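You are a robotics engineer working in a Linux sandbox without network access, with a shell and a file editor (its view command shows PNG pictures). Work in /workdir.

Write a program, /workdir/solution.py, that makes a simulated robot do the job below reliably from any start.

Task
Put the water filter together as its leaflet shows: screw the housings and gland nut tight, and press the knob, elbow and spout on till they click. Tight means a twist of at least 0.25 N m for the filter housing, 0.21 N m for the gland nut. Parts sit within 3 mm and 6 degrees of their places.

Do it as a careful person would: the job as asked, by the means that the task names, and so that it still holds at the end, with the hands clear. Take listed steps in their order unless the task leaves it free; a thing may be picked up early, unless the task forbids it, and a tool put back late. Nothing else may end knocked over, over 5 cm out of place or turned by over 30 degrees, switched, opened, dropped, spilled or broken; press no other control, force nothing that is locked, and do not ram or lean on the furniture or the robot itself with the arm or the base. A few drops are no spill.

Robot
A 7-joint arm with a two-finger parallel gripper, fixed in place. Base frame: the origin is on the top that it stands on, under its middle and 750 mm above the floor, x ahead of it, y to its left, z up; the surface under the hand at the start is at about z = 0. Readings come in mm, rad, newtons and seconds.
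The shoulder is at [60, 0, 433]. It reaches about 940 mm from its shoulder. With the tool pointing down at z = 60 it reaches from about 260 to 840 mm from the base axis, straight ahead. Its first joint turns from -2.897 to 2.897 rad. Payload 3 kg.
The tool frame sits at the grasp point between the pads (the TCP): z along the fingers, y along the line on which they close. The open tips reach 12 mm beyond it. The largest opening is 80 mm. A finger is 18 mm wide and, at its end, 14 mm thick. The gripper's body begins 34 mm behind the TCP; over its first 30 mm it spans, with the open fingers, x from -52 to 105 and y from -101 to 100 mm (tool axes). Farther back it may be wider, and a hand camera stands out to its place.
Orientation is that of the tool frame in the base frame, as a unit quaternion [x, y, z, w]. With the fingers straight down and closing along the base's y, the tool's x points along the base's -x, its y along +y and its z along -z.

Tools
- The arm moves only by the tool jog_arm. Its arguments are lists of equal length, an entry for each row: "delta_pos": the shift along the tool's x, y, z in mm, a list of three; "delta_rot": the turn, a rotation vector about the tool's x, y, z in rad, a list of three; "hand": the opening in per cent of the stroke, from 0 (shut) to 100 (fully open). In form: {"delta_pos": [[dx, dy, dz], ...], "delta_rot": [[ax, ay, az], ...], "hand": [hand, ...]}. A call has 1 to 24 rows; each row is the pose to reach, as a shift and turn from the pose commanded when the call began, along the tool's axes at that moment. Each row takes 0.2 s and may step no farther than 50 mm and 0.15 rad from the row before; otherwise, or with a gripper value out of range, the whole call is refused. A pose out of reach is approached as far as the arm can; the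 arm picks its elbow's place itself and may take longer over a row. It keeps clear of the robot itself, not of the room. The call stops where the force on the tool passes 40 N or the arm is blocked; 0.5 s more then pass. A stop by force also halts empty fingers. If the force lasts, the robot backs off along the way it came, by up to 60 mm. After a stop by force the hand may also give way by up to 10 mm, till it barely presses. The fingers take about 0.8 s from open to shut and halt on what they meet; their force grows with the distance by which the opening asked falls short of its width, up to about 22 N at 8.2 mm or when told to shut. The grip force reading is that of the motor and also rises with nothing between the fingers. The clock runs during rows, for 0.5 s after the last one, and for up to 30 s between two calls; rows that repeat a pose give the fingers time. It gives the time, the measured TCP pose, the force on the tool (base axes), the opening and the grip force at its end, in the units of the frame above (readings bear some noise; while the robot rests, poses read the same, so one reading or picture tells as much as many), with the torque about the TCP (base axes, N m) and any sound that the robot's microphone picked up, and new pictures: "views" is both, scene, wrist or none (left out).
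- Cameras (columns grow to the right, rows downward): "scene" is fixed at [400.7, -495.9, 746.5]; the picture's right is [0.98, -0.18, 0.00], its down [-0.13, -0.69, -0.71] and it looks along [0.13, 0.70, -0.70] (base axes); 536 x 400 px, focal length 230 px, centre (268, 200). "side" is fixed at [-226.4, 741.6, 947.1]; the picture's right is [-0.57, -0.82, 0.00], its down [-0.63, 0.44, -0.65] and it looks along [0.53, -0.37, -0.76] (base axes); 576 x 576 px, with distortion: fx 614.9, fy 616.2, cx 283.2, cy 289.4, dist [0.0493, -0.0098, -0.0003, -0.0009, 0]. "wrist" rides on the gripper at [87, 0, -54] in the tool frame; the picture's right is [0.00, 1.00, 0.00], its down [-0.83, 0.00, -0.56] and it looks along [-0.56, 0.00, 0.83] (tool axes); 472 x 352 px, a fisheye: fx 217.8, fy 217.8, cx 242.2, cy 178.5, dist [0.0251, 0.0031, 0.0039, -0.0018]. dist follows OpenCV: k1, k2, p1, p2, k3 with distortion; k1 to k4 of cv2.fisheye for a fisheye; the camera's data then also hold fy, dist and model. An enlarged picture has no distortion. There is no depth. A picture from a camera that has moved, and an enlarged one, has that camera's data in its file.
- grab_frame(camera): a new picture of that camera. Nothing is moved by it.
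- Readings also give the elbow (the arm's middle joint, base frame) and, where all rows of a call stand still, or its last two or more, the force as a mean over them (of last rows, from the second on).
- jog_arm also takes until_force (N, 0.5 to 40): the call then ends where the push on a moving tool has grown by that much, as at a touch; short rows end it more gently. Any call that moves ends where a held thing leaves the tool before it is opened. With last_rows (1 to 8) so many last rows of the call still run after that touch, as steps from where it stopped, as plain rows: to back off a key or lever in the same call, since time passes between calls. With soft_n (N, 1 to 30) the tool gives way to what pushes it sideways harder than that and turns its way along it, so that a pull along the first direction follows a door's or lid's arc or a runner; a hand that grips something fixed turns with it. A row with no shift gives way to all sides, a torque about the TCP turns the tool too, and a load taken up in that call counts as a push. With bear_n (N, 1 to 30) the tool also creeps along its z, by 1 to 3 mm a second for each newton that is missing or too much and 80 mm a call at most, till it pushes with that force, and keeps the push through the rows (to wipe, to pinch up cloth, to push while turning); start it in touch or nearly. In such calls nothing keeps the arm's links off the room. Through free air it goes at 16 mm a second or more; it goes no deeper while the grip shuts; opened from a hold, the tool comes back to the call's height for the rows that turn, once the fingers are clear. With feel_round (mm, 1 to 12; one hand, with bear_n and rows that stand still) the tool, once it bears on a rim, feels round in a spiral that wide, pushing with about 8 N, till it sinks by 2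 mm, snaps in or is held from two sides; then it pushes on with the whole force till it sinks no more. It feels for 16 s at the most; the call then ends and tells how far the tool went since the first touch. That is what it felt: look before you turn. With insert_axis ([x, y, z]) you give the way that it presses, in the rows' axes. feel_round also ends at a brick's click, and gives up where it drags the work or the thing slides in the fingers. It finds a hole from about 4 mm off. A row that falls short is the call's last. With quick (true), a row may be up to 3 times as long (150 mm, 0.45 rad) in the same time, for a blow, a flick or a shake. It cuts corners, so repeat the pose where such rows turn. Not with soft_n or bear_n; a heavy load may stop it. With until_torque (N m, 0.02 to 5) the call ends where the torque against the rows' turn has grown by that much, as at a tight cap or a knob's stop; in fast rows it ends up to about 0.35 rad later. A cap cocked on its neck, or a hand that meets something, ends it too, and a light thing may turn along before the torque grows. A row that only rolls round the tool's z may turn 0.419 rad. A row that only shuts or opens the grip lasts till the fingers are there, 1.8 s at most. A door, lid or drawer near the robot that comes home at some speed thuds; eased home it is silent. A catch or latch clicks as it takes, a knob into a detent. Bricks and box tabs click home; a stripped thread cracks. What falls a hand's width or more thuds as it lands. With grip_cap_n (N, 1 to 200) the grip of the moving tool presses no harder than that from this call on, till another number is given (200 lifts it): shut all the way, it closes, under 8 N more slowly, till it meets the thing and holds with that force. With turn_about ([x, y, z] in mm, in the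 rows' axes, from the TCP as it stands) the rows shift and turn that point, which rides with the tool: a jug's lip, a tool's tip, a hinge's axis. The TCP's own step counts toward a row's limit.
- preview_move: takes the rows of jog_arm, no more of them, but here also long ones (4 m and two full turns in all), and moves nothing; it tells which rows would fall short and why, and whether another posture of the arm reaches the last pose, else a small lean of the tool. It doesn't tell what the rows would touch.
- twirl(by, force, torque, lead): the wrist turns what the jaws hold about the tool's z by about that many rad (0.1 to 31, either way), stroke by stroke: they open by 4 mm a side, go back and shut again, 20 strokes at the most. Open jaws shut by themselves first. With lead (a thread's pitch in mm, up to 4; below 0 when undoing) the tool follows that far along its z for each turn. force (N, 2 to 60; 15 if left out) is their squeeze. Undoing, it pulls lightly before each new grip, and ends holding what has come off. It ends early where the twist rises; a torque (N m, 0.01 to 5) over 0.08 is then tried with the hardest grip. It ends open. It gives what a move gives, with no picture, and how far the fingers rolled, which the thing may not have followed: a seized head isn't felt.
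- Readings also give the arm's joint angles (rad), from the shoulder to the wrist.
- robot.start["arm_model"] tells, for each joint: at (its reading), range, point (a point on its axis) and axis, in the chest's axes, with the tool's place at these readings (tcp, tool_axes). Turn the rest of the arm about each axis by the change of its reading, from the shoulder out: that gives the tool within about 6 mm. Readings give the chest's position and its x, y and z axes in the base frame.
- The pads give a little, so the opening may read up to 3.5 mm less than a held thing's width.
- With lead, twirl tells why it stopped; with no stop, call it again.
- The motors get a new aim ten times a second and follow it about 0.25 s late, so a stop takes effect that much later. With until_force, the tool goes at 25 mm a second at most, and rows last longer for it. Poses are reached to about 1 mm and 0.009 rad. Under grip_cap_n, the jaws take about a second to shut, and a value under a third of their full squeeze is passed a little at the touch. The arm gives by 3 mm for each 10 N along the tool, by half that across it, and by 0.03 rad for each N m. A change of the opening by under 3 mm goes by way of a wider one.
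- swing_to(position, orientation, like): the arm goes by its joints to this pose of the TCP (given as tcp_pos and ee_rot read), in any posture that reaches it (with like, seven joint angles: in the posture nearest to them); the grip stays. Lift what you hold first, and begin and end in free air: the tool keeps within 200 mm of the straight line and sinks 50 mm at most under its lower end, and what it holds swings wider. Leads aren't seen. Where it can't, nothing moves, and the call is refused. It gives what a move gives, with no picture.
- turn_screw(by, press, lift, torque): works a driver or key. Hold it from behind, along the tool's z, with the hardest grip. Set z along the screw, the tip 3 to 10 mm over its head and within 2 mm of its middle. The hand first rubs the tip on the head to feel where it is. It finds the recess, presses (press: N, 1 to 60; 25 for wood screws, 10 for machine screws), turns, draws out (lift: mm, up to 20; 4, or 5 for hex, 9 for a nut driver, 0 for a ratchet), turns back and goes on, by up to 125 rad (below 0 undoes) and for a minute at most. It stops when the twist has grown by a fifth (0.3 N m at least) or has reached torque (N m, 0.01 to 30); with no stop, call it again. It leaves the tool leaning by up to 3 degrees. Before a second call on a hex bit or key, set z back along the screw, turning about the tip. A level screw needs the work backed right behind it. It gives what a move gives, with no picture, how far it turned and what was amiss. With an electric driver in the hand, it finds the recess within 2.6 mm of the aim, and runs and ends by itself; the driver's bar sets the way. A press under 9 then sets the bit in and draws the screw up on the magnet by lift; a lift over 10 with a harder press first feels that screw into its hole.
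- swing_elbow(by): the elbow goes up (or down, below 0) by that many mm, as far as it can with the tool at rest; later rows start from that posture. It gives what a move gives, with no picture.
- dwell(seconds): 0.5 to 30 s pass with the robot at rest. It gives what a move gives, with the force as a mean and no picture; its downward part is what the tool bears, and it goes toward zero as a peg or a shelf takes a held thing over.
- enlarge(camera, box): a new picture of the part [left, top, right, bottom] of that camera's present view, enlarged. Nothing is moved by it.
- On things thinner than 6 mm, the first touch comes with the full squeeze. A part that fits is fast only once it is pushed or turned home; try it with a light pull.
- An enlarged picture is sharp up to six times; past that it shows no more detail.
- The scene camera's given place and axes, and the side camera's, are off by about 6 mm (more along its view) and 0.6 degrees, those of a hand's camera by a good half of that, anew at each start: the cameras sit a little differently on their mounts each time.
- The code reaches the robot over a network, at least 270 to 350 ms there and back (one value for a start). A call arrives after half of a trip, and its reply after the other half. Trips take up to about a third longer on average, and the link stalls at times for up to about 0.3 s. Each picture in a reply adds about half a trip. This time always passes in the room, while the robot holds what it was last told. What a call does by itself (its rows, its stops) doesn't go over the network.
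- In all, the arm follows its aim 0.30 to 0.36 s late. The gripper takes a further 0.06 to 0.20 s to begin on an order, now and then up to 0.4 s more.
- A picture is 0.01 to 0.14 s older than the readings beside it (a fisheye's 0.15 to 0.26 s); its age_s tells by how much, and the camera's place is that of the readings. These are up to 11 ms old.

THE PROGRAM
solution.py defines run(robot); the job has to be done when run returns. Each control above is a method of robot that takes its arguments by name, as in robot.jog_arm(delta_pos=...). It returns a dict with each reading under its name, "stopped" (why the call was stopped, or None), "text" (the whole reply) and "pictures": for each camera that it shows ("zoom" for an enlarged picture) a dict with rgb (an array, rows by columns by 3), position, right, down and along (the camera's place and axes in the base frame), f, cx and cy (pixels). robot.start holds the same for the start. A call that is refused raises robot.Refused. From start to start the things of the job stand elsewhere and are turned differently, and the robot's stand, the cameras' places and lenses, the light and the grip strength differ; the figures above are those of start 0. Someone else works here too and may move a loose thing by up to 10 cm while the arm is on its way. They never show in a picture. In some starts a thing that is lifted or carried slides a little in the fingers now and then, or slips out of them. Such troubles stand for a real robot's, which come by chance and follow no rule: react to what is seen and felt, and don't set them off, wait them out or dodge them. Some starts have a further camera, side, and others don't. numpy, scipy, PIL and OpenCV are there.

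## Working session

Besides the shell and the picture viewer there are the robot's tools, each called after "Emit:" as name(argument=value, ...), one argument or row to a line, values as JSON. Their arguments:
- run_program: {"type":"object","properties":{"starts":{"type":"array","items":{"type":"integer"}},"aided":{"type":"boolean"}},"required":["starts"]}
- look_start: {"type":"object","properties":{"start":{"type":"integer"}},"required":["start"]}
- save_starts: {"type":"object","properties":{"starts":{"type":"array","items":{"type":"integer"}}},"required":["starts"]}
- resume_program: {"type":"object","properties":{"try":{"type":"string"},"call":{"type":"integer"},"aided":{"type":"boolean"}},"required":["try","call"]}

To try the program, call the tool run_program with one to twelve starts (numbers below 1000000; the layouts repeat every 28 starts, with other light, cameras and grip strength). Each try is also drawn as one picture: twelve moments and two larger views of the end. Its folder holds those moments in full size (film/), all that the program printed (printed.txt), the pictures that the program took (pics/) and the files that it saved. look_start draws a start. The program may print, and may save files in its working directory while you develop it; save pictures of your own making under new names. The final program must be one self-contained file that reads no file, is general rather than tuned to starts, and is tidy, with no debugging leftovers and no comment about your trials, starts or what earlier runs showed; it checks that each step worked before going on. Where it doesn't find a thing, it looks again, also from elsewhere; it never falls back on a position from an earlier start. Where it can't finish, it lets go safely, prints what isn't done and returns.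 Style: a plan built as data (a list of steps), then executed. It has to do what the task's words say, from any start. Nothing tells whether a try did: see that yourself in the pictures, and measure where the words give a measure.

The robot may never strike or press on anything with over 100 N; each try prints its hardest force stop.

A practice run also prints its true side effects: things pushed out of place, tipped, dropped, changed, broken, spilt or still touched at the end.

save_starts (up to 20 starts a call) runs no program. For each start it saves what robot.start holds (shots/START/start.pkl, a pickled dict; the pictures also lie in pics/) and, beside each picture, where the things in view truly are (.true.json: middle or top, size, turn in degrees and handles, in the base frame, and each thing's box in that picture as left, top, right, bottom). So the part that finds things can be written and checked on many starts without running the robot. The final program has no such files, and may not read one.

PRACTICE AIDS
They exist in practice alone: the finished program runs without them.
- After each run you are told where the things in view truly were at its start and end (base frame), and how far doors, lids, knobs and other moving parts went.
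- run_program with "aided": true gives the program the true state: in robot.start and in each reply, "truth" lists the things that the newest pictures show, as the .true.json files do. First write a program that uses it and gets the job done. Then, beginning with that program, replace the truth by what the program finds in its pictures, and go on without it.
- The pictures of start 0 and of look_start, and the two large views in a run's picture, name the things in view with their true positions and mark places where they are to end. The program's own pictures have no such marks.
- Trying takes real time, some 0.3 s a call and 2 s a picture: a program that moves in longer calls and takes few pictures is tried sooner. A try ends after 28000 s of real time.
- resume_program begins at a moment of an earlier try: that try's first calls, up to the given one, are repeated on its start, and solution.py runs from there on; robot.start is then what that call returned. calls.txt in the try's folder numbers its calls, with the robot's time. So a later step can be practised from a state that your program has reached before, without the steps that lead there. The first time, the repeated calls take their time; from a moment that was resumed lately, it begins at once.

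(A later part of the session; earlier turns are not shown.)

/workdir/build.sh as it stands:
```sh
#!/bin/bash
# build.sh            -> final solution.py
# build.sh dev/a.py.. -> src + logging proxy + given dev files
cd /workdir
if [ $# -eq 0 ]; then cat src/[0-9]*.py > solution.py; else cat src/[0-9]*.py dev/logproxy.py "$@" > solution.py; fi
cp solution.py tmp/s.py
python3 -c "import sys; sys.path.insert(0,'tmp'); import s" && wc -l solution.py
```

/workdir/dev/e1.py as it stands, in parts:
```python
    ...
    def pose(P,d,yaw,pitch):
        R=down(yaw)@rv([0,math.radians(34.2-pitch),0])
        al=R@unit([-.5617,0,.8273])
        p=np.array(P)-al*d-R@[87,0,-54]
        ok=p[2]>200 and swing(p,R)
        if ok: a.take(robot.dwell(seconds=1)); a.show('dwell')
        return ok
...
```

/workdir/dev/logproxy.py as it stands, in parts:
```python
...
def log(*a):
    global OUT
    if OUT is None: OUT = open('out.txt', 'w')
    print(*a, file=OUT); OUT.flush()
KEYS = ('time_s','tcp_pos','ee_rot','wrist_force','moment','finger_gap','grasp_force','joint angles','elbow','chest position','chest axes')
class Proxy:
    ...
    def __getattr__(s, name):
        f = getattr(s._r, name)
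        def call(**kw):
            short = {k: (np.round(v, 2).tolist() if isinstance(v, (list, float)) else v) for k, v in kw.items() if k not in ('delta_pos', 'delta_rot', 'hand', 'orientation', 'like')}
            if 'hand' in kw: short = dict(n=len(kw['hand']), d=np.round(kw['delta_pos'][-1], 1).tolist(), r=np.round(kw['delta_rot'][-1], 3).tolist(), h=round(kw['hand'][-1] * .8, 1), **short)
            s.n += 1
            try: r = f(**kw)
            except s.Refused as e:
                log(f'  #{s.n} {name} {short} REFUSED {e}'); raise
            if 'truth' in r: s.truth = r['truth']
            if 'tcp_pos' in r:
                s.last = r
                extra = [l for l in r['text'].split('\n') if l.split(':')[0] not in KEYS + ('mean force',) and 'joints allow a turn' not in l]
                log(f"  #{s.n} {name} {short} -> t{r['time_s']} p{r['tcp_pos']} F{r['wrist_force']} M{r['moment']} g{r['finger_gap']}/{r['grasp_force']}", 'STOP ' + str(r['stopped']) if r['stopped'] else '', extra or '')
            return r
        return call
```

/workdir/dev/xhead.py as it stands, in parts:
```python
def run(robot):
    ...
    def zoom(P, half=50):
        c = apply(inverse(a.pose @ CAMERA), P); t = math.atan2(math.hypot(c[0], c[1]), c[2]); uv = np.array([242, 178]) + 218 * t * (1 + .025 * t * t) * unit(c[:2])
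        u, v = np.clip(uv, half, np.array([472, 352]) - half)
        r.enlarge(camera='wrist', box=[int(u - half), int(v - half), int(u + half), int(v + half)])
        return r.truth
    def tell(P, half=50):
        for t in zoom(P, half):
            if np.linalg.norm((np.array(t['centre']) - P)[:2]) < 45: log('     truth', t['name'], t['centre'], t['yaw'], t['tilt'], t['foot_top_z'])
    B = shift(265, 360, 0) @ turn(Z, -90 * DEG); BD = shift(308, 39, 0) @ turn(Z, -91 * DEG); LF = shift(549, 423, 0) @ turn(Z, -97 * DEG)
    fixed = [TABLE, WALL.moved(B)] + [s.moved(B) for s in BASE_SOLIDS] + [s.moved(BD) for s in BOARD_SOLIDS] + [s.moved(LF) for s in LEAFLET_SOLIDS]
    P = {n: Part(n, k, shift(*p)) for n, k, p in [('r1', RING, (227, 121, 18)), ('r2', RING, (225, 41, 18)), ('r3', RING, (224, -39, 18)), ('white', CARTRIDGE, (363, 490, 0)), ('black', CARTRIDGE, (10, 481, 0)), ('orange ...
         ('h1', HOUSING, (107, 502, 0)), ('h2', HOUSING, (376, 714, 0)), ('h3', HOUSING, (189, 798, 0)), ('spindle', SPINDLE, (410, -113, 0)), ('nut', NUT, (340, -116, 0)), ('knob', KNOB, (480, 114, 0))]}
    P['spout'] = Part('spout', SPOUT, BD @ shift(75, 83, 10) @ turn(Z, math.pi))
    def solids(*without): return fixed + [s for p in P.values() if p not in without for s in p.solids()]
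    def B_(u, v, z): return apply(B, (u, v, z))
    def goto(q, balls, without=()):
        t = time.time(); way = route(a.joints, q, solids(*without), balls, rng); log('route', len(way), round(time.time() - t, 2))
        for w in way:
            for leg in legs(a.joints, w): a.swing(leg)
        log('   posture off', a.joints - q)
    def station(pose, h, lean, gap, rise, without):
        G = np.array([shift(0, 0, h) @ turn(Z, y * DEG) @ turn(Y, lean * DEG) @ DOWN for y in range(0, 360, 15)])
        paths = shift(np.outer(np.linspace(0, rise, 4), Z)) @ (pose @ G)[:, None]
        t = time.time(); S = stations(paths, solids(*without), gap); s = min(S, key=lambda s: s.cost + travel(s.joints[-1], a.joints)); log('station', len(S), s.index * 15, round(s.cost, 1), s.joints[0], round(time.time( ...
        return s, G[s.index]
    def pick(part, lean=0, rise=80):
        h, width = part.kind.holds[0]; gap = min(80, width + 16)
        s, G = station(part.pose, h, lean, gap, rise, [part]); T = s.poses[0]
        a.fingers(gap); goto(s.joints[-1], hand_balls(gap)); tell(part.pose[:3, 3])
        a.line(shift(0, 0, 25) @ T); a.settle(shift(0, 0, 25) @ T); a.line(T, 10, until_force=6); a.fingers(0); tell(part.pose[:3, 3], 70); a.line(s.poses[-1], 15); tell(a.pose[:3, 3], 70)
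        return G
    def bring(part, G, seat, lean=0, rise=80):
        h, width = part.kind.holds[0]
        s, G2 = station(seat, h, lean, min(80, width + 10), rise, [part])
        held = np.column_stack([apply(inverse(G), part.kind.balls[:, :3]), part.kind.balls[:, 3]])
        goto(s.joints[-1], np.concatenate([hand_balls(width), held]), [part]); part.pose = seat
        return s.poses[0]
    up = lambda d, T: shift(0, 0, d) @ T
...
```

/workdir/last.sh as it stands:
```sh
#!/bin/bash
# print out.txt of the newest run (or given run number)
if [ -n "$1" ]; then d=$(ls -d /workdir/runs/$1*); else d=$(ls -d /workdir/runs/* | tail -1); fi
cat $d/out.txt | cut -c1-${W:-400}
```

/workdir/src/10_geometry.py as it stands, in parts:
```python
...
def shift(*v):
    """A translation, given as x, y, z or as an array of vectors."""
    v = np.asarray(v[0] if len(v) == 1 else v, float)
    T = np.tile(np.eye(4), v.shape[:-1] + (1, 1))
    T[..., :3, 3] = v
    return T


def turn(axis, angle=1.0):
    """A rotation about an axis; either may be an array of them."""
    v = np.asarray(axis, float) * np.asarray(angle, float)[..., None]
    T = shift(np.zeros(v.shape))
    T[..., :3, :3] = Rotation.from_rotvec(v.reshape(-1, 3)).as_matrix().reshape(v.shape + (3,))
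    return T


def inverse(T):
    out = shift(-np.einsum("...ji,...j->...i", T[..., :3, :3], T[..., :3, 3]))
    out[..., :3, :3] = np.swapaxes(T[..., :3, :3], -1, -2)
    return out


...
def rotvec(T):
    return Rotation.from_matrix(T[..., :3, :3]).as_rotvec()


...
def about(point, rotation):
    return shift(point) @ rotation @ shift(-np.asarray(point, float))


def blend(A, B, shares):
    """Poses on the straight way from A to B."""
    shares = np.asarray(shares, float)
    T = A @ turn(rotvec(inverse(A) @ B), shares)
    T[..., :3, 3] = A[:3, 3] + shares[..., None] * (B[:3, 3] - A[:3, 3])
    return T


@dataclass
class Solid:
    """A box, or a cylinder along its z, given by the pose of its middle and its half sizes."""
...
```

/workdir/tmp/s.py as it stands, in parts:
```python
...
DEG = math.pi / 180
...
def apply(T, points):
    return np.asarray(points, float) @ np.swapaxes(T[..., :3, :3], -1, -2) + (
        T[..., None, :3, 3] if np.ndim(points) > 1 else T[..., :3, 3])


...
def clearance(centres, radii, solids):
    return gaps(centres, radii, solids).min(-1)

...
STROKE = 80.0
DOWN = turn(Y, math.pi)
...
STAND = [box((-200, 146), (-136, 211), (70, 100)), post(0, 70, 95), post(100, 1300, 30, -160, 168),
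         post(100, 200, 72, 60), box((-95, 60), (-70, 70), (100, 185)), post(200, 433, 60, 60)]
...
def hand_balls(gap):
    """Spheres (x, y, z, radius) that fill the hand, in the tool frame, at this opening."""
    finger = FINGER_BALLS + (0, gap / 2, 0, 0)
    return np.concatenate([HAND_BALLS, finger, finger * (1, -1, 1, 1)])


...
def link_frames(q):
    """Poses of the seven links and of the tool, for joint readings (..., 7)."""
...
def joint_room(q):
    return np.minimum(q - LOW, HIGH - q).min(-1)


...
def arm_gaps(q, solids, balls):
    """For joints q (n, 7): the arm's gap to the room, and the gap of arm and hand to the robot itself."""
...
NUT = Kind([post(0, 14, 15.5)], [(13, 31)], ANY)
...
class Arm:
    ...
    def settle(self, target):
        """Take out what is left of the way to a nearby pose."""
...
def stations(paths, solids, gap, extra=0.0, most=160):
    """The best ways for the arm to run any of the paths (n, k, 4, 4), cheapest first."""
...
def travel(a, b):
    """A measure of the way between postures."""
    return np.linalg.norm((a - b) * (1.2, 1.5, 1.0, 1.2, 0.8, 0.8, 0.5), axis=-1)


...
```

```bash
cd /workdir
cat > src/40_arm.py <<'E'


# ---------------------------------------------------------------- driving the arm

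class Arm:
    """The robot's controls in terms of poses. `pose` is the measured one, `aim` the commanded one."""

    def __init__(self, robot):
        self.robot = robot
        self.opening = STROKE
        self.read(robot.start)

    def read(self, reply):
        self.pose = shift(reply["tcp_pos"])
        self.pose[:3, :3] = Rotation.from_quat(reply["ee_rot"]).as_matrix()
        self.aim = self.pose
        self.joints = np.array(reply["joint angles"], float)
        self.force, self.moment = np.array(reply["wrist_force"], float), np.array(reply["moment"], float)
        self.gap, self.stopped, self.text = reply["finger_gap"], reply.get("stopped"), reply.get("text", "")

    def jog(self, poses, **options):
        """Pass through the poses, a row for each; tells whether all of them were run."""
        for first in range(0, len(poses), 24):
            origin, batch = self.aim, np.array(poses[first:first + 24])
            rows = inverse(origin) @ batch
            self.read(self.robot.jog_arm(delta_pos=rows[:, :3, 3].tolist(), delta_rot=rotvec(rows).tolist(),
                                         hand=[100 * self.opening / STROKE] * len(rows), **options))
            if self.stopped or "out of reach" in self.text:
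                if "row's line" in self.text:
                    way = np.concatenate([blend(a, b, np.linspace(0, 1, 60)) for a, b in zip([origin, *batch], batch)])
                    self.aim = way[np.argmin(apart(way, self.pose))]
                return False
            if "bear_n" not in options:
                self.aim = batch[-1]
        return True

    def line(self, target, pace=25.0, rest=0, **options):
        """Go straight to a pose at `pace` mm a row, and rest there for some rows."""
        step = inverse(self.aim) @ target
        count = math.ceil(max(np.linalg.norm(step[:3, 3]) / pace, np.linalg.norm(rotvec(step)) / 0.12, 1))
        shares = np.minimum(np.arange(1, count + rest + 1) / count, 1)
        return self.jog(blend(self.aim, target, shares), **options)

    def fingers(self, opening, **options):
        self.opening = min(opening, STROKE)
        self.jog([self.aim], **options)

    def swing(self, joints):
        tool = link_frames(joints)[7]
        self.read(self.robot.swing_to(position=tool[:3, 3].tolist(), like=joints.tolist(),
                                      orientation=Rotation.from_matrix(tool[:3, :3]).as_quat().tolist()))
        if not self.stopped:
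            self.aim = tool
E
python3 - <<'E'
s=open('/workdir/src/10_geometry.py').read()
s=s.replace('''@dataclass
class Solid:''','''def apart(A, B, lever=100.0):
    """How far poses are from one another, a turn counting as at the end of a lever."""
    step = inverse(A) @ B
    return np.hypot(np.linalg.norm(step[..., :3, 3], axis=-1), lever * np.linalg.norm(rotvec(step), axis=-1))


@dataclass
class Solid:''')
open('/workdir/src/10_geometry.py','w').write(s)
s=open('/workdir/dev/logproxy.py').read()
a=s.index("                extra = [l"); b=s.index("            return r")
s=s[:a]+'''                extra = [l[:150] for l in r['text'].split('\\n') if l.split(':')[0] not in KEYS + ('mean force',) and 'joints allow a turn' not in l and not l.startswith('stopped')]
                st = str(r['stopped'] or '').replace('the force on the tool changed by as much as was asked', 'TOUCH').replace("; the commanded pose now lies on the row's line, as far along as the tool got", '').replace('stopped in ', '')
                f = lambda v: ','.join('%g' % x for x in v)
                log(f"  #{s.n} {name[:5]} {' '.join(f'{k}={f(v) if isinstance(v, list) else v}' for k, v in short.items() if k != 'position')} > t{r['time_s']:.0f} p {f(r['tcp_pos'])} F {f(r['wrist_force'])} M {f(r['moment'])} g {r['finger_gap']}", st, extra or '')
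'''+s[b:]
open('/workdir/dev/logproxy.py','w').write(s)
s=open('/workdir/dev/xhead.py').read()
s=s.replace("a.line(shift(0, 0, 25) @ T); a.settle(shift(0, 0, 25) @ T); a.line(T, 10, until_force=6); a.fingers(0); tell(part.pose[:3, 3], 70); a.line(s.poses[-1], 15); tell(a.pose[:3, 3], 70)","a.line(shift(0, 0, 25) @ T); a.line(T, 10, until_force=6); a.fingers(0); a.line(s.poses[-1], 15); tell(a.pose[:3, 3], 70)")
s=s.replace("goto(s.joints[-1], hand_balls(gap)); tell(part.pose[:3, 3])","goto(s.joints[-1], hand_balls(gap))")
s=s.replace("; log('route', len(way), round(time.time() - t, 2))","").replace("        log('   posture off', a.joints - q)\n","")
s=s.replace("< 45: log(","< 25: log(").replace("shift(265, 360, 0)","shift(264.8, 359.3, 0)")
s=s.replace("def station(pose, h, lean, gap, rise, without):","def station(pose, h, lean, gap, rise, without, span=0, yaws=range(0, 360, 15)):").replace("for y in range(0, 360, 15)])","for y in yaws])")
s=s.replace("        t = time.time(); S = stations(","        if span: paths = np.concatenate([about(pose[:3, 3], turn(Z, -np.linspace(span, 0, 5)[:-1])) @ paths[:, :1], paths], 1)\n        t = time.time(); S = stations(")
s=s.replace("def bring(part, G, seat, lean=0, rise=80):","def bring(part, G, seat, lean=0, rise=80, span=0, **kw):").replace("rise, [part])\n        held","rise, [part], span, **kw)\n        held").replace("return s.poses[0]","return s.poses[-4]")
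s=s.replace("def pick(part, lean=0, rise=80):","def pick(part, lean=0, rise=80, **kw):").replace("gap, rise, [part]); T","gap, rise, [part], **kw); T")
open('/workdir/dev/xhead.py','w').write(s)
E
cat > dev/x1.py <<'E'
SCRIPT = '''
P['r1'].pose = B @ shift(64, 0, 32); P['orange'].pose = B @ shift(64, 0, 48); P['h1'].pose = B @ shift(64, 0, 36)
V = B_(140, -26, 50)
log('SPINDLE')
T = bring(P['spindle'], pick(P['spindle'], 16), B @ shift(140, -26, 32), 16)
a.line(up(28, T)); tell(V, 60)
a.line(up(-5, T), 3, until_force=4); tell(V, 60); a.fingers(22); a.line(up(60, T)); tell(V, 25)
log('NUT')
NUT.holds[0] = (14.5, 31)
T = bring(P['nut'], pick(P['nut'], 20), B @ shift(140, -26, 42), 20, 80, 1.0)
a.line(up(40, T)); tell(V + 30 * Z, 70)
a.line(up(-5, T), 3, until_force=4); tell(V, 60)
T = a.aim
for k in range(26):
    ang = np.linspace(0, 1.0, 11)[1:]
    ok = a.jog(shift(np.outer(-ang * 2 / math.tau, Z)) @ about(V, turn(Z, -ang)) @ T, until_torque=0.1); tell(V, 60)
    if not ok: break
    a.fingers(40); T = up(-2 / math.tau, T); a.jog(about(V, turn(Z, -ang[::-1] + .1)) @ T); a.fingers(0)
'''
E
./build.sh dev/xhead.py dev/x1.py; tail -3 runs/012_start12/calls.txt
```

```text
614 solution.py
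127 336.7 s enlarge
128 339.0 s jog_arm
129 339.3 s enlarge
```

Emit:
resume_program(
  try="012_start12",
  call=128,
  aided=true,
)

```text
start 12: the program crashed; ended at 339 s after 0 calls; force stops 0; side effects: none; picture: runs/013_start12/film.png
truly, at the start (base frame, mm): seal ring middle [227.0, 121.0, 20.0], turned -91.0 degrees; white cartridge middle [363.0, 490.0, 43.0], turned 5.0 degrees; seal ring middle [225.0, 41.0, 20.0], turned -91.0 degrees; black cartridge middle [10.0, 481.0, 43.0], turned 140.0 degrees; seal ring middle [224.0, -39.0, 20.0], turned -91.0 degrees; orange cartridge middle [163.0, 708.0, 43.0], turned 89.0 degrees; valve spindle middle [410.0, -113.0, 22.0], turned -118.0 degrees; filter housing middle [189.0, 798.0, 60.0], turned 76.0 degrees; filter housing middle [376.0, 714.0, 60.0], turned -127.0 degrees; filter housing middle [107.0, 502.0, 60.0], turned -71.0 degrees; gland nut middle [340.0, -116.0, 7.0], turned -111.0 degrees; valve knob middle [480.0, 114.0, 10.0], turned -85.0 degrees; swivel spout middle [389.0, -4.0, 86.0], turned 179.0 degrees; inlet elbow middle [257.0, -126.0, 8.0], turned -95.0 degrees; filter parts board middle [308.0, 39.0, 22.0], turned -91.0 degrees; water filter leaflet middle [549.0, 423.0, 133.0], turned -97.0 degrees
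truly, at the end (base frame, mm): seal ring middle [265.0, 296.0, 34.0], turned -167.0 degrees; white cartridge middle [363.0, 490.0, 43.0], turned 5.0 degrees; seal ring middle [225.0, 41.0, 20.0], turned -91.0 degrees; black cartridge middle [10.0, 481.0, 43.0], turned 140.0 degrees; seal ring middle [224.0, -39.0, 20.0], turned -91.0 degrees; orange cartridge middle [265.0, 295.0, 91.0], turned 29.0 degrees; valve spindle middle [410.0, -113.0, 22.0], turned -118.0 degrees; filter housing middle [189.0, 798.0, 60.0], turned 76.0 degrees; filter housing middle [376.0, 714.0, 60.0], turned -127.0 degrees; filter housing middle [265.0, 296.0, 96.0], turned 179.0 degrees; gland nut middle [340.0, -116.0, 7.0], turned -111.0 degrees; valve knob middle [480.0, 114.0, 10.0], turned -85.0 degrees; swivel spout middle [389.0, -4.0, 86.0], turned 179.0 degrees; inlet elbow middle [257.0, -126.0, 8.0], turned -95.0 degrees; filter base middle [265.0, 360.0, 32.0], turned -90.0 degrees; water filter leaflet middle [549.0, 423.0, 133.0], turned -97.0 degrees
Traceback (most recent call last):
  File "solution.py", line 595, in run
    exec(SCRIPT, {**globals(), **locals()})
    ~~~~^^^^^^^^^^^^^^^^^^^^^^^^^^^^^^^^^^^
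  File "<string>", line 5, in <module>
  File "solution.py", line 585, in pick
    a.fingers(gap); goto(s.joints[-1], hand_balls(gap))
    ~~~~~~~~~^^^^^
  File "solution.py", line 402, in fingers
    self.jog([self.aim], **options)
    ~~~~~~~~^^^^^^^^^^^^^^^^^^^^^^^
  File "solution.py", line 382, in jog
    self.read(self.robot.jog_arm(delta_pos=rows[:, :3, 3].tolist(), delta_rot=rotvec(rows).tolist(),
              ~~~~~~~~~~~~~~~~~~^^^^^^^^^^^^^^^^^^^^^^^^^^^^^^^^^^^^^^^^^^^^^^^^^^^^^^^^^^^^^^^^^^^^
  File "solution.py", line 542, in call
    try: r = f(**kw)
             ^
UnboundLocalError: cannot access local variable 'f' where it is not associated with a value
```

```bash
cd /workdir && ./last.sh | grep -v "n=1 d=0,0,0\|r=.*h=40 >" | head -90
```

```text
SPINDLE
station 160 330 0.5 [ 1.84 -0.89 -2.43  2.41 -1.15  0.65  0.95] 0.16
```

```bash
cd /workdir && sed -i "s/f = getattr(s._r, name)/fn = getattr(s._r, name)/; s/try: r = f(\*\*kw)/try: r = fn(**kw)/" dev/logproxy.py && ./build.sh dev/xhead.py dev/x1.py
```

```text
614 solution.py
```

Emit:
resume_program(
  try="012_start12",
  call=128,
  aided=true,
)

```text
start 12: the program crashed; ended at 356 s after 10 calls; force stops 0; side effects: wf spindle is still touched; picture: runs/014_start12/film.png
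truly, at the start (base frame, mm): seal ring middle [227.0, 121.0, 20.0], turned -91.0 degrees; white cartridge middle [363.0, 490.0, 43.0], turned 5.0 degrees; seal ring middle [225.0, 41.0, 20.0], turned -91.0 degrees; black cartridge middle [10.0, 481.0, 43.0], turned 140.0 degrees; seal ring middle [224.0, -39.0, 20.0], turned -91.0 degrees; orange cartridge middle [163.0, 708.0, 43.0], turned 89.0 degrees; valve spindle middle [410.0, -113.0, 22.0], turned -118.0 degrees; filter housing middle [189.0, 798.0, 60.0], turned 76.0 degrees; filter housing middle [376.0, 714.0, 60.0], turned -127.0 degrees; filter housing middle [107.0, 502.0, 60.0], turned -71.0 degrees; gland nut middle [340.0, -116.0, 7.0], turned -111.0 degrees; valve knob middle [480.0, 114.0, 10.0], turned -85.0 degrees; swivel spout middle [389.0, -4.0, 86.0], turned 179.0 degrees; inlet elbow middle [257.0, -126.0, 8.0], turned -95.0 degrees; filter parts board middle [308.0, 39.0, 22.0], turned -91.0 degrees; water filter leaflet middle [549.0, 423.0, 133.0], turned -97.0 degrees
truly, at the end (base frame, mm): seal ring middle [265.0, 296.0, 34.0], turned -167.0 degrees; white cartridge middle [363.0, 490.0, 43.0], turned 5.0 degrees; seal ring middle [225.0, 41.0, 20.0], turned -91.0 degrees; black cartridge middle [10.0, 481.0, 43.0], turned 140.0 degrees; seal ring middle [224.0, -39.0, 20.0], turned -91.0 degrees; orange cartridge middle [265.0, 295.0, 91.0], turned 29.0 degrees; valve spindle middle [414.0, 155.0, 168.0], turned -2.0 degrees; filter housing middle [189.0, 798.0, 60.0], turned 76.0 degrees; filter housing middle [376.0, 714.0, 60.0], turned -127.0 degrees; filter housing middle [265.0, 296.0, 96.0], turned 179.0 degrees; valve knob middle [480.0, 114.0, 10.0], turned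 -85.0 degrees; swivel spout middle [389.0, -4.0, 86.0], turned 179.0 degrees; inlet elbow middle [257.0, -126.0, 8.0], turned -95.0 degrees; filter parts board middle [308.0, 39.0, 22.0], turned -91.0 degrees; filter base middle [265.0, 360.0, 32.0], turned -90.0 degrees; water filter leaflet middle [549.0, 423.0, 133.0], turned -97.0 degrees
Traceback (most recent call last):
  File "solution.py", line 595, in run
    exec(SCRIPT, {**globals(), **locals()})
    ~~~~^^^^^^^^^^^^^^^^^^^^^^^^^^^^^^^^^^^
  File "<string>", line 5, in <module>
  File "solution.py", line 592, in bring
    goto(s.joints[-1], np.concatenate([hand_balls(width), held]), [part]); part.pose = seat
    ~~~~^^^^^^^^^^^^^^^^^^^^^^^^^^^^^^^^^^^^^^^^^^^^^^^^^^^^^^^^^^^^^^^^^
  File "solution.py", line 575, in goto
    for leg in legs(a.joints, w): a.swing(leg)
                                  ~~~~~~~^^^^^
  File "solution.py", line 406, in swing
    self.read(self.robot.swing_to(position=tool[:3, 3].tolist(), like=joints.tolist(),
              ~~~~~~~~~~~~~~~~~~~^^^^^^^^^^^^^^^^^^^^^^^^^^^^^^^^^^^^^^^^^^^^^^^^^^^^^
  File "solution.py", line 542, in call
    try: r = fn(**kw)
             ~~^^^^^^
Refused: it found no way there; nothing moved
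```

```bash
cd /workdir && ./last.sh | grep -v "n=1 d=0,0,0\|r=.*h=40 >" | head -70
```

```text
SPINDLE
station 160 330 0.5 [ 1.84 -0.89 -2.43  2.41 -1.15  0.65  0.95] 0.24
  #2 swing  > t343 p 450.1,132.3,260.4 F 0.6,0.6,1.2 M 0.01,0,0.02 g 22.9  
  #3 swing  > t345 p 409.8,-113.5,117.8 F 0.4,-0.6,-0.2 M -0.02,0.02,-0.01 g 22.9  
  #4 jog_a n=3 d=-15.2,0,52.9 r=0,-0,0 h=23.0 > t347 p 410.2,-114.6,63.2 F -0.3,-0.6,-0.5 M 0.03,-0.01,0.01 g 22.9  
  #5 jog_a n=3 d=-6.9,0,24 r=-0,0,0 h=23.0 until_force=6 > t349 p 409.8,-112.9,37 F 0,0.1,0 M 0,-0.02,-0.01 g 22.9  
  #7 jog_a n=6 d=22.1,-0,-76.9 r=-0,-0,0 h=0.0 > t352 p 409.8,-113.1,118.3 F 1,0.5,0.1 M 0.03,-0.02,-0.01 g 6.4  
     truth valve spindle [410.0, -113.0, 103.0] -118.0 0 [81.0, 125.0]
station 160 300 4.1 [ 2.74 -0.78 -2.32  2.79 -2.39  0.69 -1.04] 0.12
  #9 swing  > t356 p 409.7,152.5,182.9 F 1.1,-0.3,0.1 M -0.02,0.02,0.01 g 6.4  
  #10 swing_to {'position': [238.8, 219.3, 150.0]} REFUSED it found no way there; nothing moved
```

```bash
cd /workdir && tail -4 runs/014_start12/calls.txt; cat > dev/x1.py <<'E'
SCRIPT = '''
P['r1'].pose = B @ shift(64, 0, 32); P['orange'].pose = B @ shift(64, 0, 48); P['h1'].pose = B @ shift(64, 0, 36)
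a.opening = 0
home = a.joints.copy(); sol = solids(P['spindle']); balls = hand_balls(7)
def slack(q):
    hand = clearance(apply(link_frames(q)[:, 7], balls[:, :3]), balls[:, 3], sol + STAND[:2])
    return np.stack([hand, *arm_gaps(q, sol, balls), joint_room(q) * 100], -1)
def attempt(q, tag):
    line = np.linspace(a.joints, q, 40); sl = slack(line); tool = link_frames(line)[:, 7, :3, 3]
    bow = np.linalg.norm(tool - np.linspace(tool[0], tool[-1], 40), axis=-1).max()
    if sl.min(0)[:2].min() < 6: log(tag, 'skip', sl.min(0)); return False
    try:
        t0 = a.text; b = Arm(robot); b.swing(q); a.joints = b.joints; res = 'ok off %.2f' % np.abs(b.joints - q).max()
    except robot.Refused as e: res = 'REFUSED'
    log(tag, res, 'q', q, 'end', sl[-1].round(), 'min', sl.min(0).round(), 'bow', round(bow), 'sink', round(min(tool[0, 2], tool[-1, 2]) - tool[:, 2].min()))
    return res != 'REFUSED'
for z in (150, 170, 200, 240):
  for yaw, lean in ((300, 16), (330, 16), (270, 16), (300, 0)):
    T = shift(238.8, 219.3, z) @ turn(Z, (yaw - 90) * DEG) @ turn(Y, lean * DEG) @ DOWN
    S = stations(T[None, None], sol, 7)
    if not S: continue
    s = min(S, key=lambda s: s.cost + 3 * travel(s.joints[0], home))
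    if attempt(s.joints[0], (z, yaw, lean)): attempt(home, 'home')
'''
E
./build.sh dev/xhead.py dev/x1.py
```

```text
134 350.2 s jog_arm
135 352.3 s jog_arm
136 352.7 s enlarge
137 355.6 s swing_to
619 solution.py
```

Emit:
resume_program(
  try="014_start12",
  call=137,
  aided=true,
)

```text
start 12: the program ran to its end; ended at 381 s after 19 calls; force stops 0; side effects: wf spindle is still touched; picture: runs/015_start12/film.png
truly, at the start (base frame, mm): seal ring middle [227.0, 121.0, 20.0], turned -91.0 degrees; white cartridge middle [363.0, 490.0, 43.0], turned 5.0 degrees; seal ring middle [225.0, 41.0, 20.0], turned -91.0 degrees; black cartridge middle [10.0, 481.0, 43.0], turned 140.0 degrees; seal ring middle [224.0, -39.0, 20.0], turned -91.0 degrees; orange cartridge middle [163.0, 708.0, 43.0], turned 89.0 degrees; valve spindle middle [410.0, -113.0, 22.0], turned -118.0 degrees; filter housing middle [189.0, 798.0, 60.0], turned 76.0 degrees; filter housing middle [376.0, 714.0, 60.0], turned -127.0 degrees; filter housing middle [107.0, 502.0, 60.0], turned -71.0 degrees; gland nut middle [340.0, -116.0, 7.0], turned -111.0 degrees; valve knob middle [480.0, 114.0, 10.0], turned -85.0 degrees; swivel spout middle [389.0, -4.0, 86.0], turned 179.0 degrees; inlet elbow middle [257.0, -126.0, 8.0], turned -95.0 degrees; filter parts board middle [308.0, 39.0, 22.0], turned -91.0 degrees; water filter leaflet middle [549.0, 423.0, 133.0], turned -97.0 degrees
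truly, at the end (base frame, mm): seal ring middle [265.0, 296.0, 34.0], turned -167.0 degrees; white cartridge middle [363.0, 490.0, 43.0], turned 5.0 degrees; seal ring middle [225.0, 41.0, 20.0], turned -91.0 degrees; black cartridge middle [10.0, 481.0, 43.0], turned 140.0 degrees; seal ring middle [224.0, -39.0, 20.0], turned -91.0 degrees; orange cartridge middle [265.0, 295.0, 91.0], turned 29.0 degrees; valve spindle middle [413.0, 155.0, 168.0], turned -1.0 degrees; filter housing middle [189.0, 798.0, 60.0], turned 76.0 degrees; filter housing middle [376.0, 714.0, 60.0], turned -127.0 degrees; filter housing middle [265.0, 296.0, 96.0], turned 179.0 degrees; valve knob middle [480.0, 114.0, 10.0], turned -85.0 degrees; swivel spout middle [389.0, -4.0, 86.0], turned 179.0 degrees; inlet elbow middle [257.0, -126.0, 8.0], turned -95.0 degrees; filter parts board middle [308.0, 39.0, 22.0], turned -91.0 degrees; filter base middle [265.0, 360.0, 32.0], turned -90.0 degrees; water filter leaflet middle [549.0, 423.0, 133.0], turned -97.0 degrees
```

```bash
cd /workdir && ./last.sh | head -70
```

```text
(150, 300, 16) ok off 0.03 q [ 2.6  -0.34 -2.04  2.89 -2.15  0.35 -1.04] end [34. 50. 40. 15.] min [29. 50. 35. 15.] bow 18 sink 0
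home ok off 0.03 q [ 2.13 -0.44 -1.88  2.71 -1.51  0.56  0.1 ] end [50. 50. 48. 32.] min [29. 50. 33. 15.] bow 18 sink 0
(150, 330, 16) ok off 0.04 q [ 2.5  -0.45 -2.09  2.86 -2.26  0.27 -1.61] end [40. 50. 47. 18.] min [29. 50. 43. 18.] bow 20 sink 0
home ok off 0.03 q [ 2.13 -0.44 -1.88  2.71 -1.51  0.56  0.1 ] end [50. 50. 48. 32.] min [30. 50. 41. 17.] bow 18 sink 0
(150, 270, 16) REFUSED q [ 1.81  0.31 -0.97  2.76 -2.2  -0.05 -0.06] end [28. 50. 50. 28.] min [12. 50. 41. 28.] bow 97 sink 0
(150, 300, 0) REFUSED q [ 1.5   0.42 -0.83  2.64 -2.16 -0.37 -0.76] end [33. 50. 50. 21.] min [15. 50. 47. 21.] bow 123 sink 0
(170, 300, 16) REFUSED q [ 2.7  -0.13 -2.08  2.88 -2.13  0.16 -0.95] end [34. 50. 43. 16.] min [28. 50. 37. 16.] bow 24 sink 0
(170, 330, 16) ok off 0.01 q [ 2.42 -0.33 -1.98  2.88 -2.2   0.17 -1.61] end [40. 50. 42. 16.] min [29. 50. 36. 16.] bow 24 sink 0
home ok off 0.03 q [ 2.13 -0.44 -1.88  2.71 -1.51  0.56  0.1 ] end [50. 50. 48. 32.] min [29. 50. 37. 16.] bow 23 sink 0
(170, 270, 16) REFUSED q [ 2.12  0.35 -1.28  2.77 -2.19 -0.15 -0.06] end [34. 50. 49. 27.] min [20. 50. 41. 27.] bow 83 sink 0
(170, 300, 0) REFUSED q [ 1.59  0.38 -0.9   2.62 -2.32 -0.4  -0.57] end [36. 50. 50. 17.] min [21. 50. 48. 17.] bow 122 sink 0
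(200, 300, 16) REFUSED q [ 2.42  0.14 -1.66  2.79 -2.49 -0.12 -0.39] end [49. 50. 44. 25.] min [39. 50. 44. 25.] bow 62 sink 0
(200, 330, 16) REFUSED q [ 2.22 -0.08 -1.67  2.84 -2.32 -0.07 -1.33] end [50. 50. 40. 20.] min [43. 50. 39. 20.] bow 47 sink 0
(200, 270, 16) REFUSED q [ 2.38  0.42 -1.53  2.74 -2.34 -0.28  0.13] end [49. 50. 50. 29.] min [39. 50. 47. 29.] bow 78 sink 0
(200, 300, 0) REFUSED q [ 1.73  0.31 -1.01  2.59 -2.53 -0.46 -0.34] end [49. 50. 50. 12.] min [43. 50. 48. 12.] bow 118 sink 0
(240, 300, 16) REFUSED q [ 2.72  0.43 -2.06  2.87 -2.05 -0.38 -0.86] end [50. 50. 37. 15.] min [50. 50. 35. 15.] bow 35 sink 0
(240, 330, 16) REFUSED q [ 2.73  0.28 -2.22  2.91 -1.94 -0.39 -1.66] end [50. 50. 30. 12.] min [50. 50. 29. 12.] bow 26 sink 0
(240, 270, 16) REFUSED q [ 2.62  0.4  -1.72  2.68 -2.68 -0.39  0.51] end [50. 50. 36. 19.] min [50. 50. 36. 19.] bow 83 sink 0
(240, 300, 0) REFUSED q [ 1.97  0.2  -1.19  2.56 -2.78 -0.54 -0.06] end [50. 50. 50.  4.] min [50. 50. 48.  4.] bow 115 sink 0
```

```bash
cd /workdir && cat > dev/x1.py <<'E'
SCRIPT = '''
sol = solids(); balls = hand_balls(80)
def attempt(q):
    try:
        b = Arm(robot); b.swing(q); a.joints = b.joints; return 'ok %.2f' % np.abs(b.joints - q).max()
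    except robot.Refused as e: return 'REF ' + str(e)[:25]
home = np.array([0.3, -0.45, 0.2, 1.9, 0.6, 0.9, 0.0])
log(attempt(home))
for j, vals in ((5, (0.5, 0.2, 0.05, -0.1, -0.25, -0.4, -0.5, -0.55)), (0, (1.2, 2.0, 2.5, 2.65, 2.72, 2.78, 2.83)), (1, (-0.2, -0.1, -0.03, 0.05, 0.15)), (4, (1.4, 2.2, 2.6, 2.7, 2.76, 2.82)), (6, (1.2, 1.8, 1.9, 1.97, 2.03))):
    out = []; done = []
    for v in vals:
        q = home.copy(); q[j] = v; res = attempt(q); out.append((v, res))
        if res[0] == 'o': done.append(q)
    log(j, out)
    for q in done[1::-1] + [home]: attempt(q)
home = np.array([0.3, -0.45, 0.2, 1.9, -2.3, 0.9, 0.0]); log(attempt(home))
out = []
for v in (0.5, 0.2, 0.05, -0.1, -0.25, -0.4, -0.5, -0.55):
    q = home.copy(); q[5] = v; out.append((v, attempt(q)))
log(out)
'''
E
./build.sh dev/xhead.py dev/x1.py
```

```text
616 solution.py
```

Emit:
run_program(
  starts=[12],
  aided=true,
)

```text
start 12: the program ran to its end; ended at 95 s after 56 calls; force stops 0; side effects: none; picture: runs/016_start12/film.png
truly, at the start (base frame, mm): seal ring middle [227.0, 121.0, 20.0], turned -91.0 degrees; white cartridge middle [363.0, 490.0, 43.0], turned 5.0 degrees; seal ring middle [225.0, 41.0, 20.0], turned -91.0 degrees; black cartridge middle [10.0, 481.0, 43.0], turned 140.0 degrees; seal ring middle [224.0, -39.0, 20.0], turned -91.0 degrees; orange cartridge middle [163.0, 708.0, 43.0], turned 89.0 degrees; valve spindle middle [410.0, -113.0, 22.0], turned -118.0 degrees; filter housing middle [189.0, 798.0, 60.0], turned 76.0 degrees; filter housing middle [376.0, 714.0, 60.0], turned -127.0 degrees; filter housing middle [107.0, 502.0, 60.0], turned -71.0 degrees; gland nut middle [340.0, -116.0, 7.0], turned -111.0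 degrees; valve knob middle [480.0, 114.0, 10.0], turned -85.0 degrees; swivel spout middle [389.0, -4.0, 86.0], turned 179.0 degrees; inlet elbow middle [257.0, -126.0, 8.0], turned -95.0 degrees; filter parts board middle [308.0, 39.0, 22.0], turned -91.0 degrees; water filter leaflet middle [549.0, 423.0, 133.0], turned -97.0 degrees
truly, at the end (base frame, mm): seal ring middle [227.0, 121.0, 20.0], turned -91.0 degrees; white cartridge middle [363.0, 490.0, 43.0], turned 5.0 degrees; seal ring middle [225.0, 41.0, 20.0], turned -91.0 degrees; black cartridge middle [10.0, 481.0, 43.0], turned 140.0 degrees; seal ring middle [224.0, -39.0, 20.0], turned -91.0 degrees; orange cartridge middle [163.0, 708.0, 43.0], turned 89.0 degrees; valve spindle middle [410.0, -113.0, 22.0], turned -118.0 degrees; filter housing middle [189.0, 798.0, 60.0], turned 76.0 degrees; filter housing middle [376.0, 714.0, 60.0], turned -127.0 degrees; filter housing middle [107.0, 502.0, 60.0], turned -71.0 degrees; gland nut middle [340.0, -116.0, 7.0], turned -111.0 degrees; valve knob middle [480.0, 114.0, 10.0], turned -85.0 degrees; swivel spout middle [389.0, -4.0, 86.0], turned 179.0 degrees; inlet elbow middle [257.0, -126.0, 8.0], turned -95.0 degrees
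```

```bash
cd /workdir && ./last.sh | head -70
```

```text
ok 0.01
5 [(0.5, 'ok 0.01'), (0.2, 'ok 0.02'), (0.05, 'ok 0.03'), (-0.1, 'ok 0.04'), (-0.25, 'ok 0.04'), (-0.4, 'ok 0.03'), (-0.5, 'ok 0.02'), (-0.55, 'ok 0.02')]
0 [(1.2, 'ok 0.00'), (2.0, 'REF it found no way there; no'), (2.5, 'REF it found no way there; no'), (2.65, 'REF it found no way there; no'), (2.72, 'ok 0.06'), (2.78, 'ok 0.07'), (2.83, 'ok 0.16')]
1 [(-0.2, 'REF it found no way there; no'), (-0.1, 'ok 0.02'), (-0.03, 'ok 0.02'), (0.05, 'ok 0.02'), (0.15, 'ok 0.02')]
4 [(1.4, 'ok 0.04'), (2.2, 'ok 0.02'), (2.6, 'ok 0.01'), (2.7, 'ok 0.02'), (2.76, 'ok 0.03'), (2.82, 'ok 0.03')]
6 [(1.2, 'ok 0.01'), (1.8, 'ok 0.01'), (1.9, 'ok 0.03'), (1.97, 'ok 0.01'), (2.03, 'ok 0.02')]
ok 0.03
[(0.5, 'ok 0.00'), (0.2, 'ok 0.04'), (0.05, 'ok 0.06'), (-0.1, 'ok 0.09'), (-0.25, 'ok 0.11'), (-0.4, 'ok 0.10'), (-0.5, 'ok 0.03'), (-0.55, 'ok 0.03')]
```

```bash
cd /workdir && cat > dev/x1.py <<'E'
SCRIPT = '''
P['r1'].pose = B @ shift(64, 0, 32); P['orange'].pose = B @ shift(64, 0, 48); P['h1'].pose = B @ shift(64, 0, 36)
a.opening = 0
home = a.joints.copy(); sol = solids(P['spindle']); balls = hand_balls(7)
def attempt(q):
    try:
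        b = Arm(robot); t = time.time(); b.swing(q); a.joints = b.joints; return 'ok %.2f' % np.abs(b.joints - q).max()
    except robot.Refused as e: return 'REF'
for goal in ([2.42, 0.14, -1.66, 2.79, -2.49, -0.12, -0.39], [2.62, 0.4, -1.72, 2.68, -2.68, -0.39, 0.51], [1.73, 0.31, -1.01, 2.59, -2.53, -0.46, -0.34], [2.7, -0.13, -2.08, 2.88, -2.13, 0.16, -0.95]):
    goal = np.array(goal); line = np.linspace(home, goal, 7)[1:]
    log('direct', attempt(goal), attempt(goal))
    if travel(a.joints, home) > .3: log('back', attempt(home))
    done = []
    for q in line:
        res = attempt(q); log('  ', q, res, link_frames(q)[7, :3, 3].round(), np.round(arm_gaps(q[None], sol, balls)[1]), a.joints)
        if res[0] == 'o': done.append(q)
    log('  back', [attempt(q) for q in done[::-1][1:] + [home]])
'''
E
./build.sh dev/xhead.py dev/x1.py; cat runs/016_start12/calls.txt | head -24 | tr '\n' ';'
```

```text
613 solution.py
1 2.4 s swing_to;2 4.0 s swing_to;3 5.7 s swing_to;4 7.0 s swing_to;5 8.4 s swing_to;6 9.8 s swing_to;7 11.1 s swing_to;8 12.4 s swing_to;9 13.6 s swing_to;10 15.8 s swing_to;11 17.4 s swing_to;12 19.2 s swing_to;13 21.8 s swing_to;14 27.4 s swing_to;15 28.6 s swing_to;16 29.9 s swing_to;17 31.1 s swing_to;18 39.0 s swing_to;19 40.3 s swing_to;20 41.6 s swing_to;21 42.9 s swing_to;22 44.3 s swing_to;23 45.6 s swing_to;24 47.4 s swing_to;
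```

Emit:
resume_program(
  try="014_start12",
  call=137,
)

```text
start 12: the program ran to its end; ended at 427 s after 56 calls; force stops 0; side effects: wf spindle is still touched; picture: runs/017_start12/film.png
truly, at the start (base frame, mm): seal ring middle [227.0, 121.0, 20.0], turned -91.0 degrees; white cartridge middle [363.0, 490.0, 43.0], turned 5.0 degrees; seal ring middle [225.0, 41.0, 20.0], turned -91.0 degrees; black cartridge middle [10.0, 481.0, 43.0], turned 140.0 degrees; seal ring middle [224.0, -39.0, 20.0], turned -91.0 degrees; orange cartridge middle [163.0, 708.0, 43.0], turned 89.0 degrees; valve spindle middle [410.0, -113.0, 22.0], turned -118.0 degrees; filter housing middle [189.0, 798.0, 60.0], turned 76.0 degrees; filter housing middle [376.0, 714.0, 60.0], turned -127.0 degrees; filter housing middle [107.0, 502.0, 60.0], turned -71.0 degrees; gland nut middle [340.0, -116.0, 7.0], turned -111.0 degrees; valve knob middle [480.0, 114.0, 10.0], turned -85.0 degrees; swivel spout middle [389.0, -4.0, 86.0], turned 179.0 degrees; inlet elbow middle [257.0, -126.0, 8.0], turned -95.0 degrees; filter parts board middle [308.0, 39.0, 22.0], turned -91.0 degrees; water filter leaflet middle [549.0, 423.0, 133.0], turned -97.0 degrees
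truly, at the end (base frame, mm): seal ring middle [265.0, 296.0, 34.0], turned -167.0 degrees; white cartridge middle [363.0, 490.0, 43.0], turned 5.0 degrees; seal ring middle [225.0, 41.0, 20.0], turned -91.0 degrees; black cartridge middle [10.0, 481.0, 43.0], turned 140.0 degrees; seal ring middle [224.0, -39.0, 20.0], turned -91.0 degrees; orange cartridge middle [265.0, 295.0, 91.0], turned 29.0 degrees; valve spindle middle [413.0, 156.0, 169.0], turned -1.0 degrees; filter housing middle [189.0, 798.0, 60.0], turned 76.0 degrees; filter housing middle [376.0, 714.0, 60.0], turned -127.0 degrees; filter housing middle [265.0, 296.0, 96.0], turned 179.0 degrees; gland nut middle [340.0, -116.0, 7.0], turned -111.0 degrees; valve knob middle [480.0, 114.0, 10.0], turned -85.0 degrees; swivel spout middle [389.0, -4.0, 86.0], turned 179.0 degrees; inlet elbow middle [257.0, -126.0, 8.0], turned -95.0 degrees; filter parts board middle [308.0, 39.0, 22.0], turned -91.0 degrees; filter base middle [265.0, 360.0, 32.0], turned -90.0 degrees
```

```bash
cd /workdir && ./last.sh | head -70
```

```text
direct REF REF
   [ 2.18 -0.34 -1.84  2.73 -1.68  0.45  0.02] ok 0.04 [401. 187. 198.] [45.] [ 2.15 -0.39 -1.81  2.73 -1.69  0.49  0.02]
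   [ 2.23 -0.25 -1.81  2.74 -1.84  0.33 -0.06] ok 0.05 [379. 217. 207.] [47.] [ 2.18 -0.3  -1.76  2.75 -1.85  0.38 -0.08]
   [ 2.28 -0.15 -1.77  2.75 -2.    0.22 -0.14] ok 0.07 [347. 238. 211.] [50.] [ 2.2  -0.21 -1.7   2.77 -1.99  0.27 -0.18]
   [ 2.32 -0.05 -1.73  2.76 -2.17  0.11 -0.23] ok 0.11 [309. 246. 209.] [50.] [ 2.21 -0.08 -1.63  2.78 -2.12  0.13 -0.28]
   [ 2.37  0.04 -1.7   2.78 -2.33 -0.01 -0.31] ok 0.14 [270. 239. 204.] [50.] [ 2.25  0.07 -1.56  2.76 -2.4  -0.03 -0.21]
   [ 2.42  0.14 -1.66  2.79 -2.49 -0.12 -0.39] ok 0.02 [237. 218. 199.] [43.] [ 2.41  0.14 -1.64  2.79 -2.5  -0.12 -0.37]
  back ['ok 0.06', 'ok 0.11', 'ok 0.07', 'ok 0.05', 'ok 0.04', 'ok 0.02']
direct REF REF
   [ 2.21 -0.3  -1.85  2.71 -1.71  0.4   0.17] ok 0.05 [408. 197. 206.] [50.] [ 2.17 -0.36 -1.81  2.71 -1.72  0.45  0.16]
   [ 2.29 -0.16 -1.83  2.7  -1.9   0.24  0.24] ok 0.08 [384. 237. 222.] [50.] [ 2.21 -0.22 -1.75  2.71 -1.89  0.29  0.2 ]
   [ 2.38 -0.02 -1.8   2.7  -2.1   0.08  0.31] ok 0.12 [345. 262. 229.] [50.] [ 2.26 -0.03 -1.68  2.7  -2.08  0.09  0.28]
   [ 2.46  0.12 -1.77  2.69 -2.29 -0.07  0.38] ok 0.03 [301. 265. 230.] [50.] [ 2.44  0.13 -1.75  2.69 -2.31 -0.08  0.41]
   [ 2.54  0.26 -1.75  2.69 -2.49 -0.23  0.44] ok 0.08 [264. 248. 232.] [50.] [ 2.55  0.27 -1.78  2.7  -2.42 -0.24  0.36]
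   [ 2.62  0.4  -1.72  2.68 -2.68 -0.39  0.51] ok 0.06 [240. 216. 240.] [37.] [ 2.61  0.42 -1.72  2.68 -2.63 -0.4   0.45]
  back ['ok 0.03', 'ok 0.03', 'ok 0.12', 'ok 0.08', 'ok 0.03', 'ok 0.03']
direct REF REF
   [ 2.06 -0.32 -1.74  2.69 -1.68  0.39  0.03] ok 0.03 [426. 195. 225.] [50.] [ 2.05 -0.35 -1.72  2.69 -1.68  0.42  0.02]
   [ 2.   -0.19 -1.59  2.67 -1.85  0.22 -0.04] ok 0.03 [415. 235. 251.] [50.] [ 1.98 -0.22 -1.58  2.68 -1.84  0.25 -0.07]
   [ 1.93 -0.07 -1.45  2.65 -2.02  0.05 -0.12] ok 0.04 [382. 262. 255.] [50.] [ 1.93 -0.07 -1.45  2.66 -1.99  0.06 -0.15]
   [ 1.86  0.06 -1.3   2.63 -2.19 -0.12 -0.19] ok 0.04 [336. 270. 241.] [50.] [ 1.91  0.06 -1.34  2.63 -2.19 -0.12 -0.19]
   [ 1.8   0.18 -1.16  2.61 -2.36 -0.29 -0.27] ok 0.02 [286. 254. 219.] [50.] [ 1.8   0.18 -1.15  2.61 -2.38 -0.29 -0.24]
   [ 1.73  0.31 -1.01  2.59 -2.53 -0.46 -0.34] ok 0.01 [240. 218. 199.] [50.] [ 1.72  0.3  -1.    2.59 -2.54 -0.46 -0.34]
  back ['ok 0.09', 'ok 0.03', 'ok 0.04', 'ok 0.03', 'ok 0.01', 'ok 0.02']
direct REF REF
   [ 2.23 -0.39 -1.91  2.74 -1.62  0.49 -0.07] ok 0.04 [387. 175. 179.] [42.] [ 2.19 -0.43 -1.88  2.74 -1.62  0.53 -0.08]
   [ 2.32 -0.34 -1.95  2.77 -1.72  0.43 -0.25] ok 0.06 [362. 194. 176.] [38.] [ 2.26 -0.39 -1.89  2.77 -1.72  0.48 -0.27]
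   [ 2.42 -0.29 -1.98  2.8  -1.82  0.36 -0.42] ok 0.08 [333. 208. 174.] [37.] [ 2.33 -0.34 -1.91  2.8  -1.83  0.41 -0.44]
   [ 2.51 -0.23 -2.01  2.82 -1.92  0.29 -0.6 ] ok 0.10 [303. 218. 172.] [37.] [ 2.41 -0.29 -1.92  2.83 -1.92  0.35 -0.63]
   [ 2.61 -0.18 -2.05  2.85 -2.03  0.23 -0.77] ok 0.12 [271. 222. 171.] [40.] [ 2.49 -0.22 -1.94  2.86 -2.01  0.27 -0.81]
   [ 2.7  -0.13 -2.08  2.88 -2.13  0.16 -0.95] ok 0.14 [239. 220. 170.] [43.] [ 2.56 -0.16 -1.96  2.89 -2.12  0.19 -0.98]
  back ['ok 0.11', 'ok 0.08', 'ok 0.07', 'ok 0.06', 'ok 0.04', 'ok 0.02']
```

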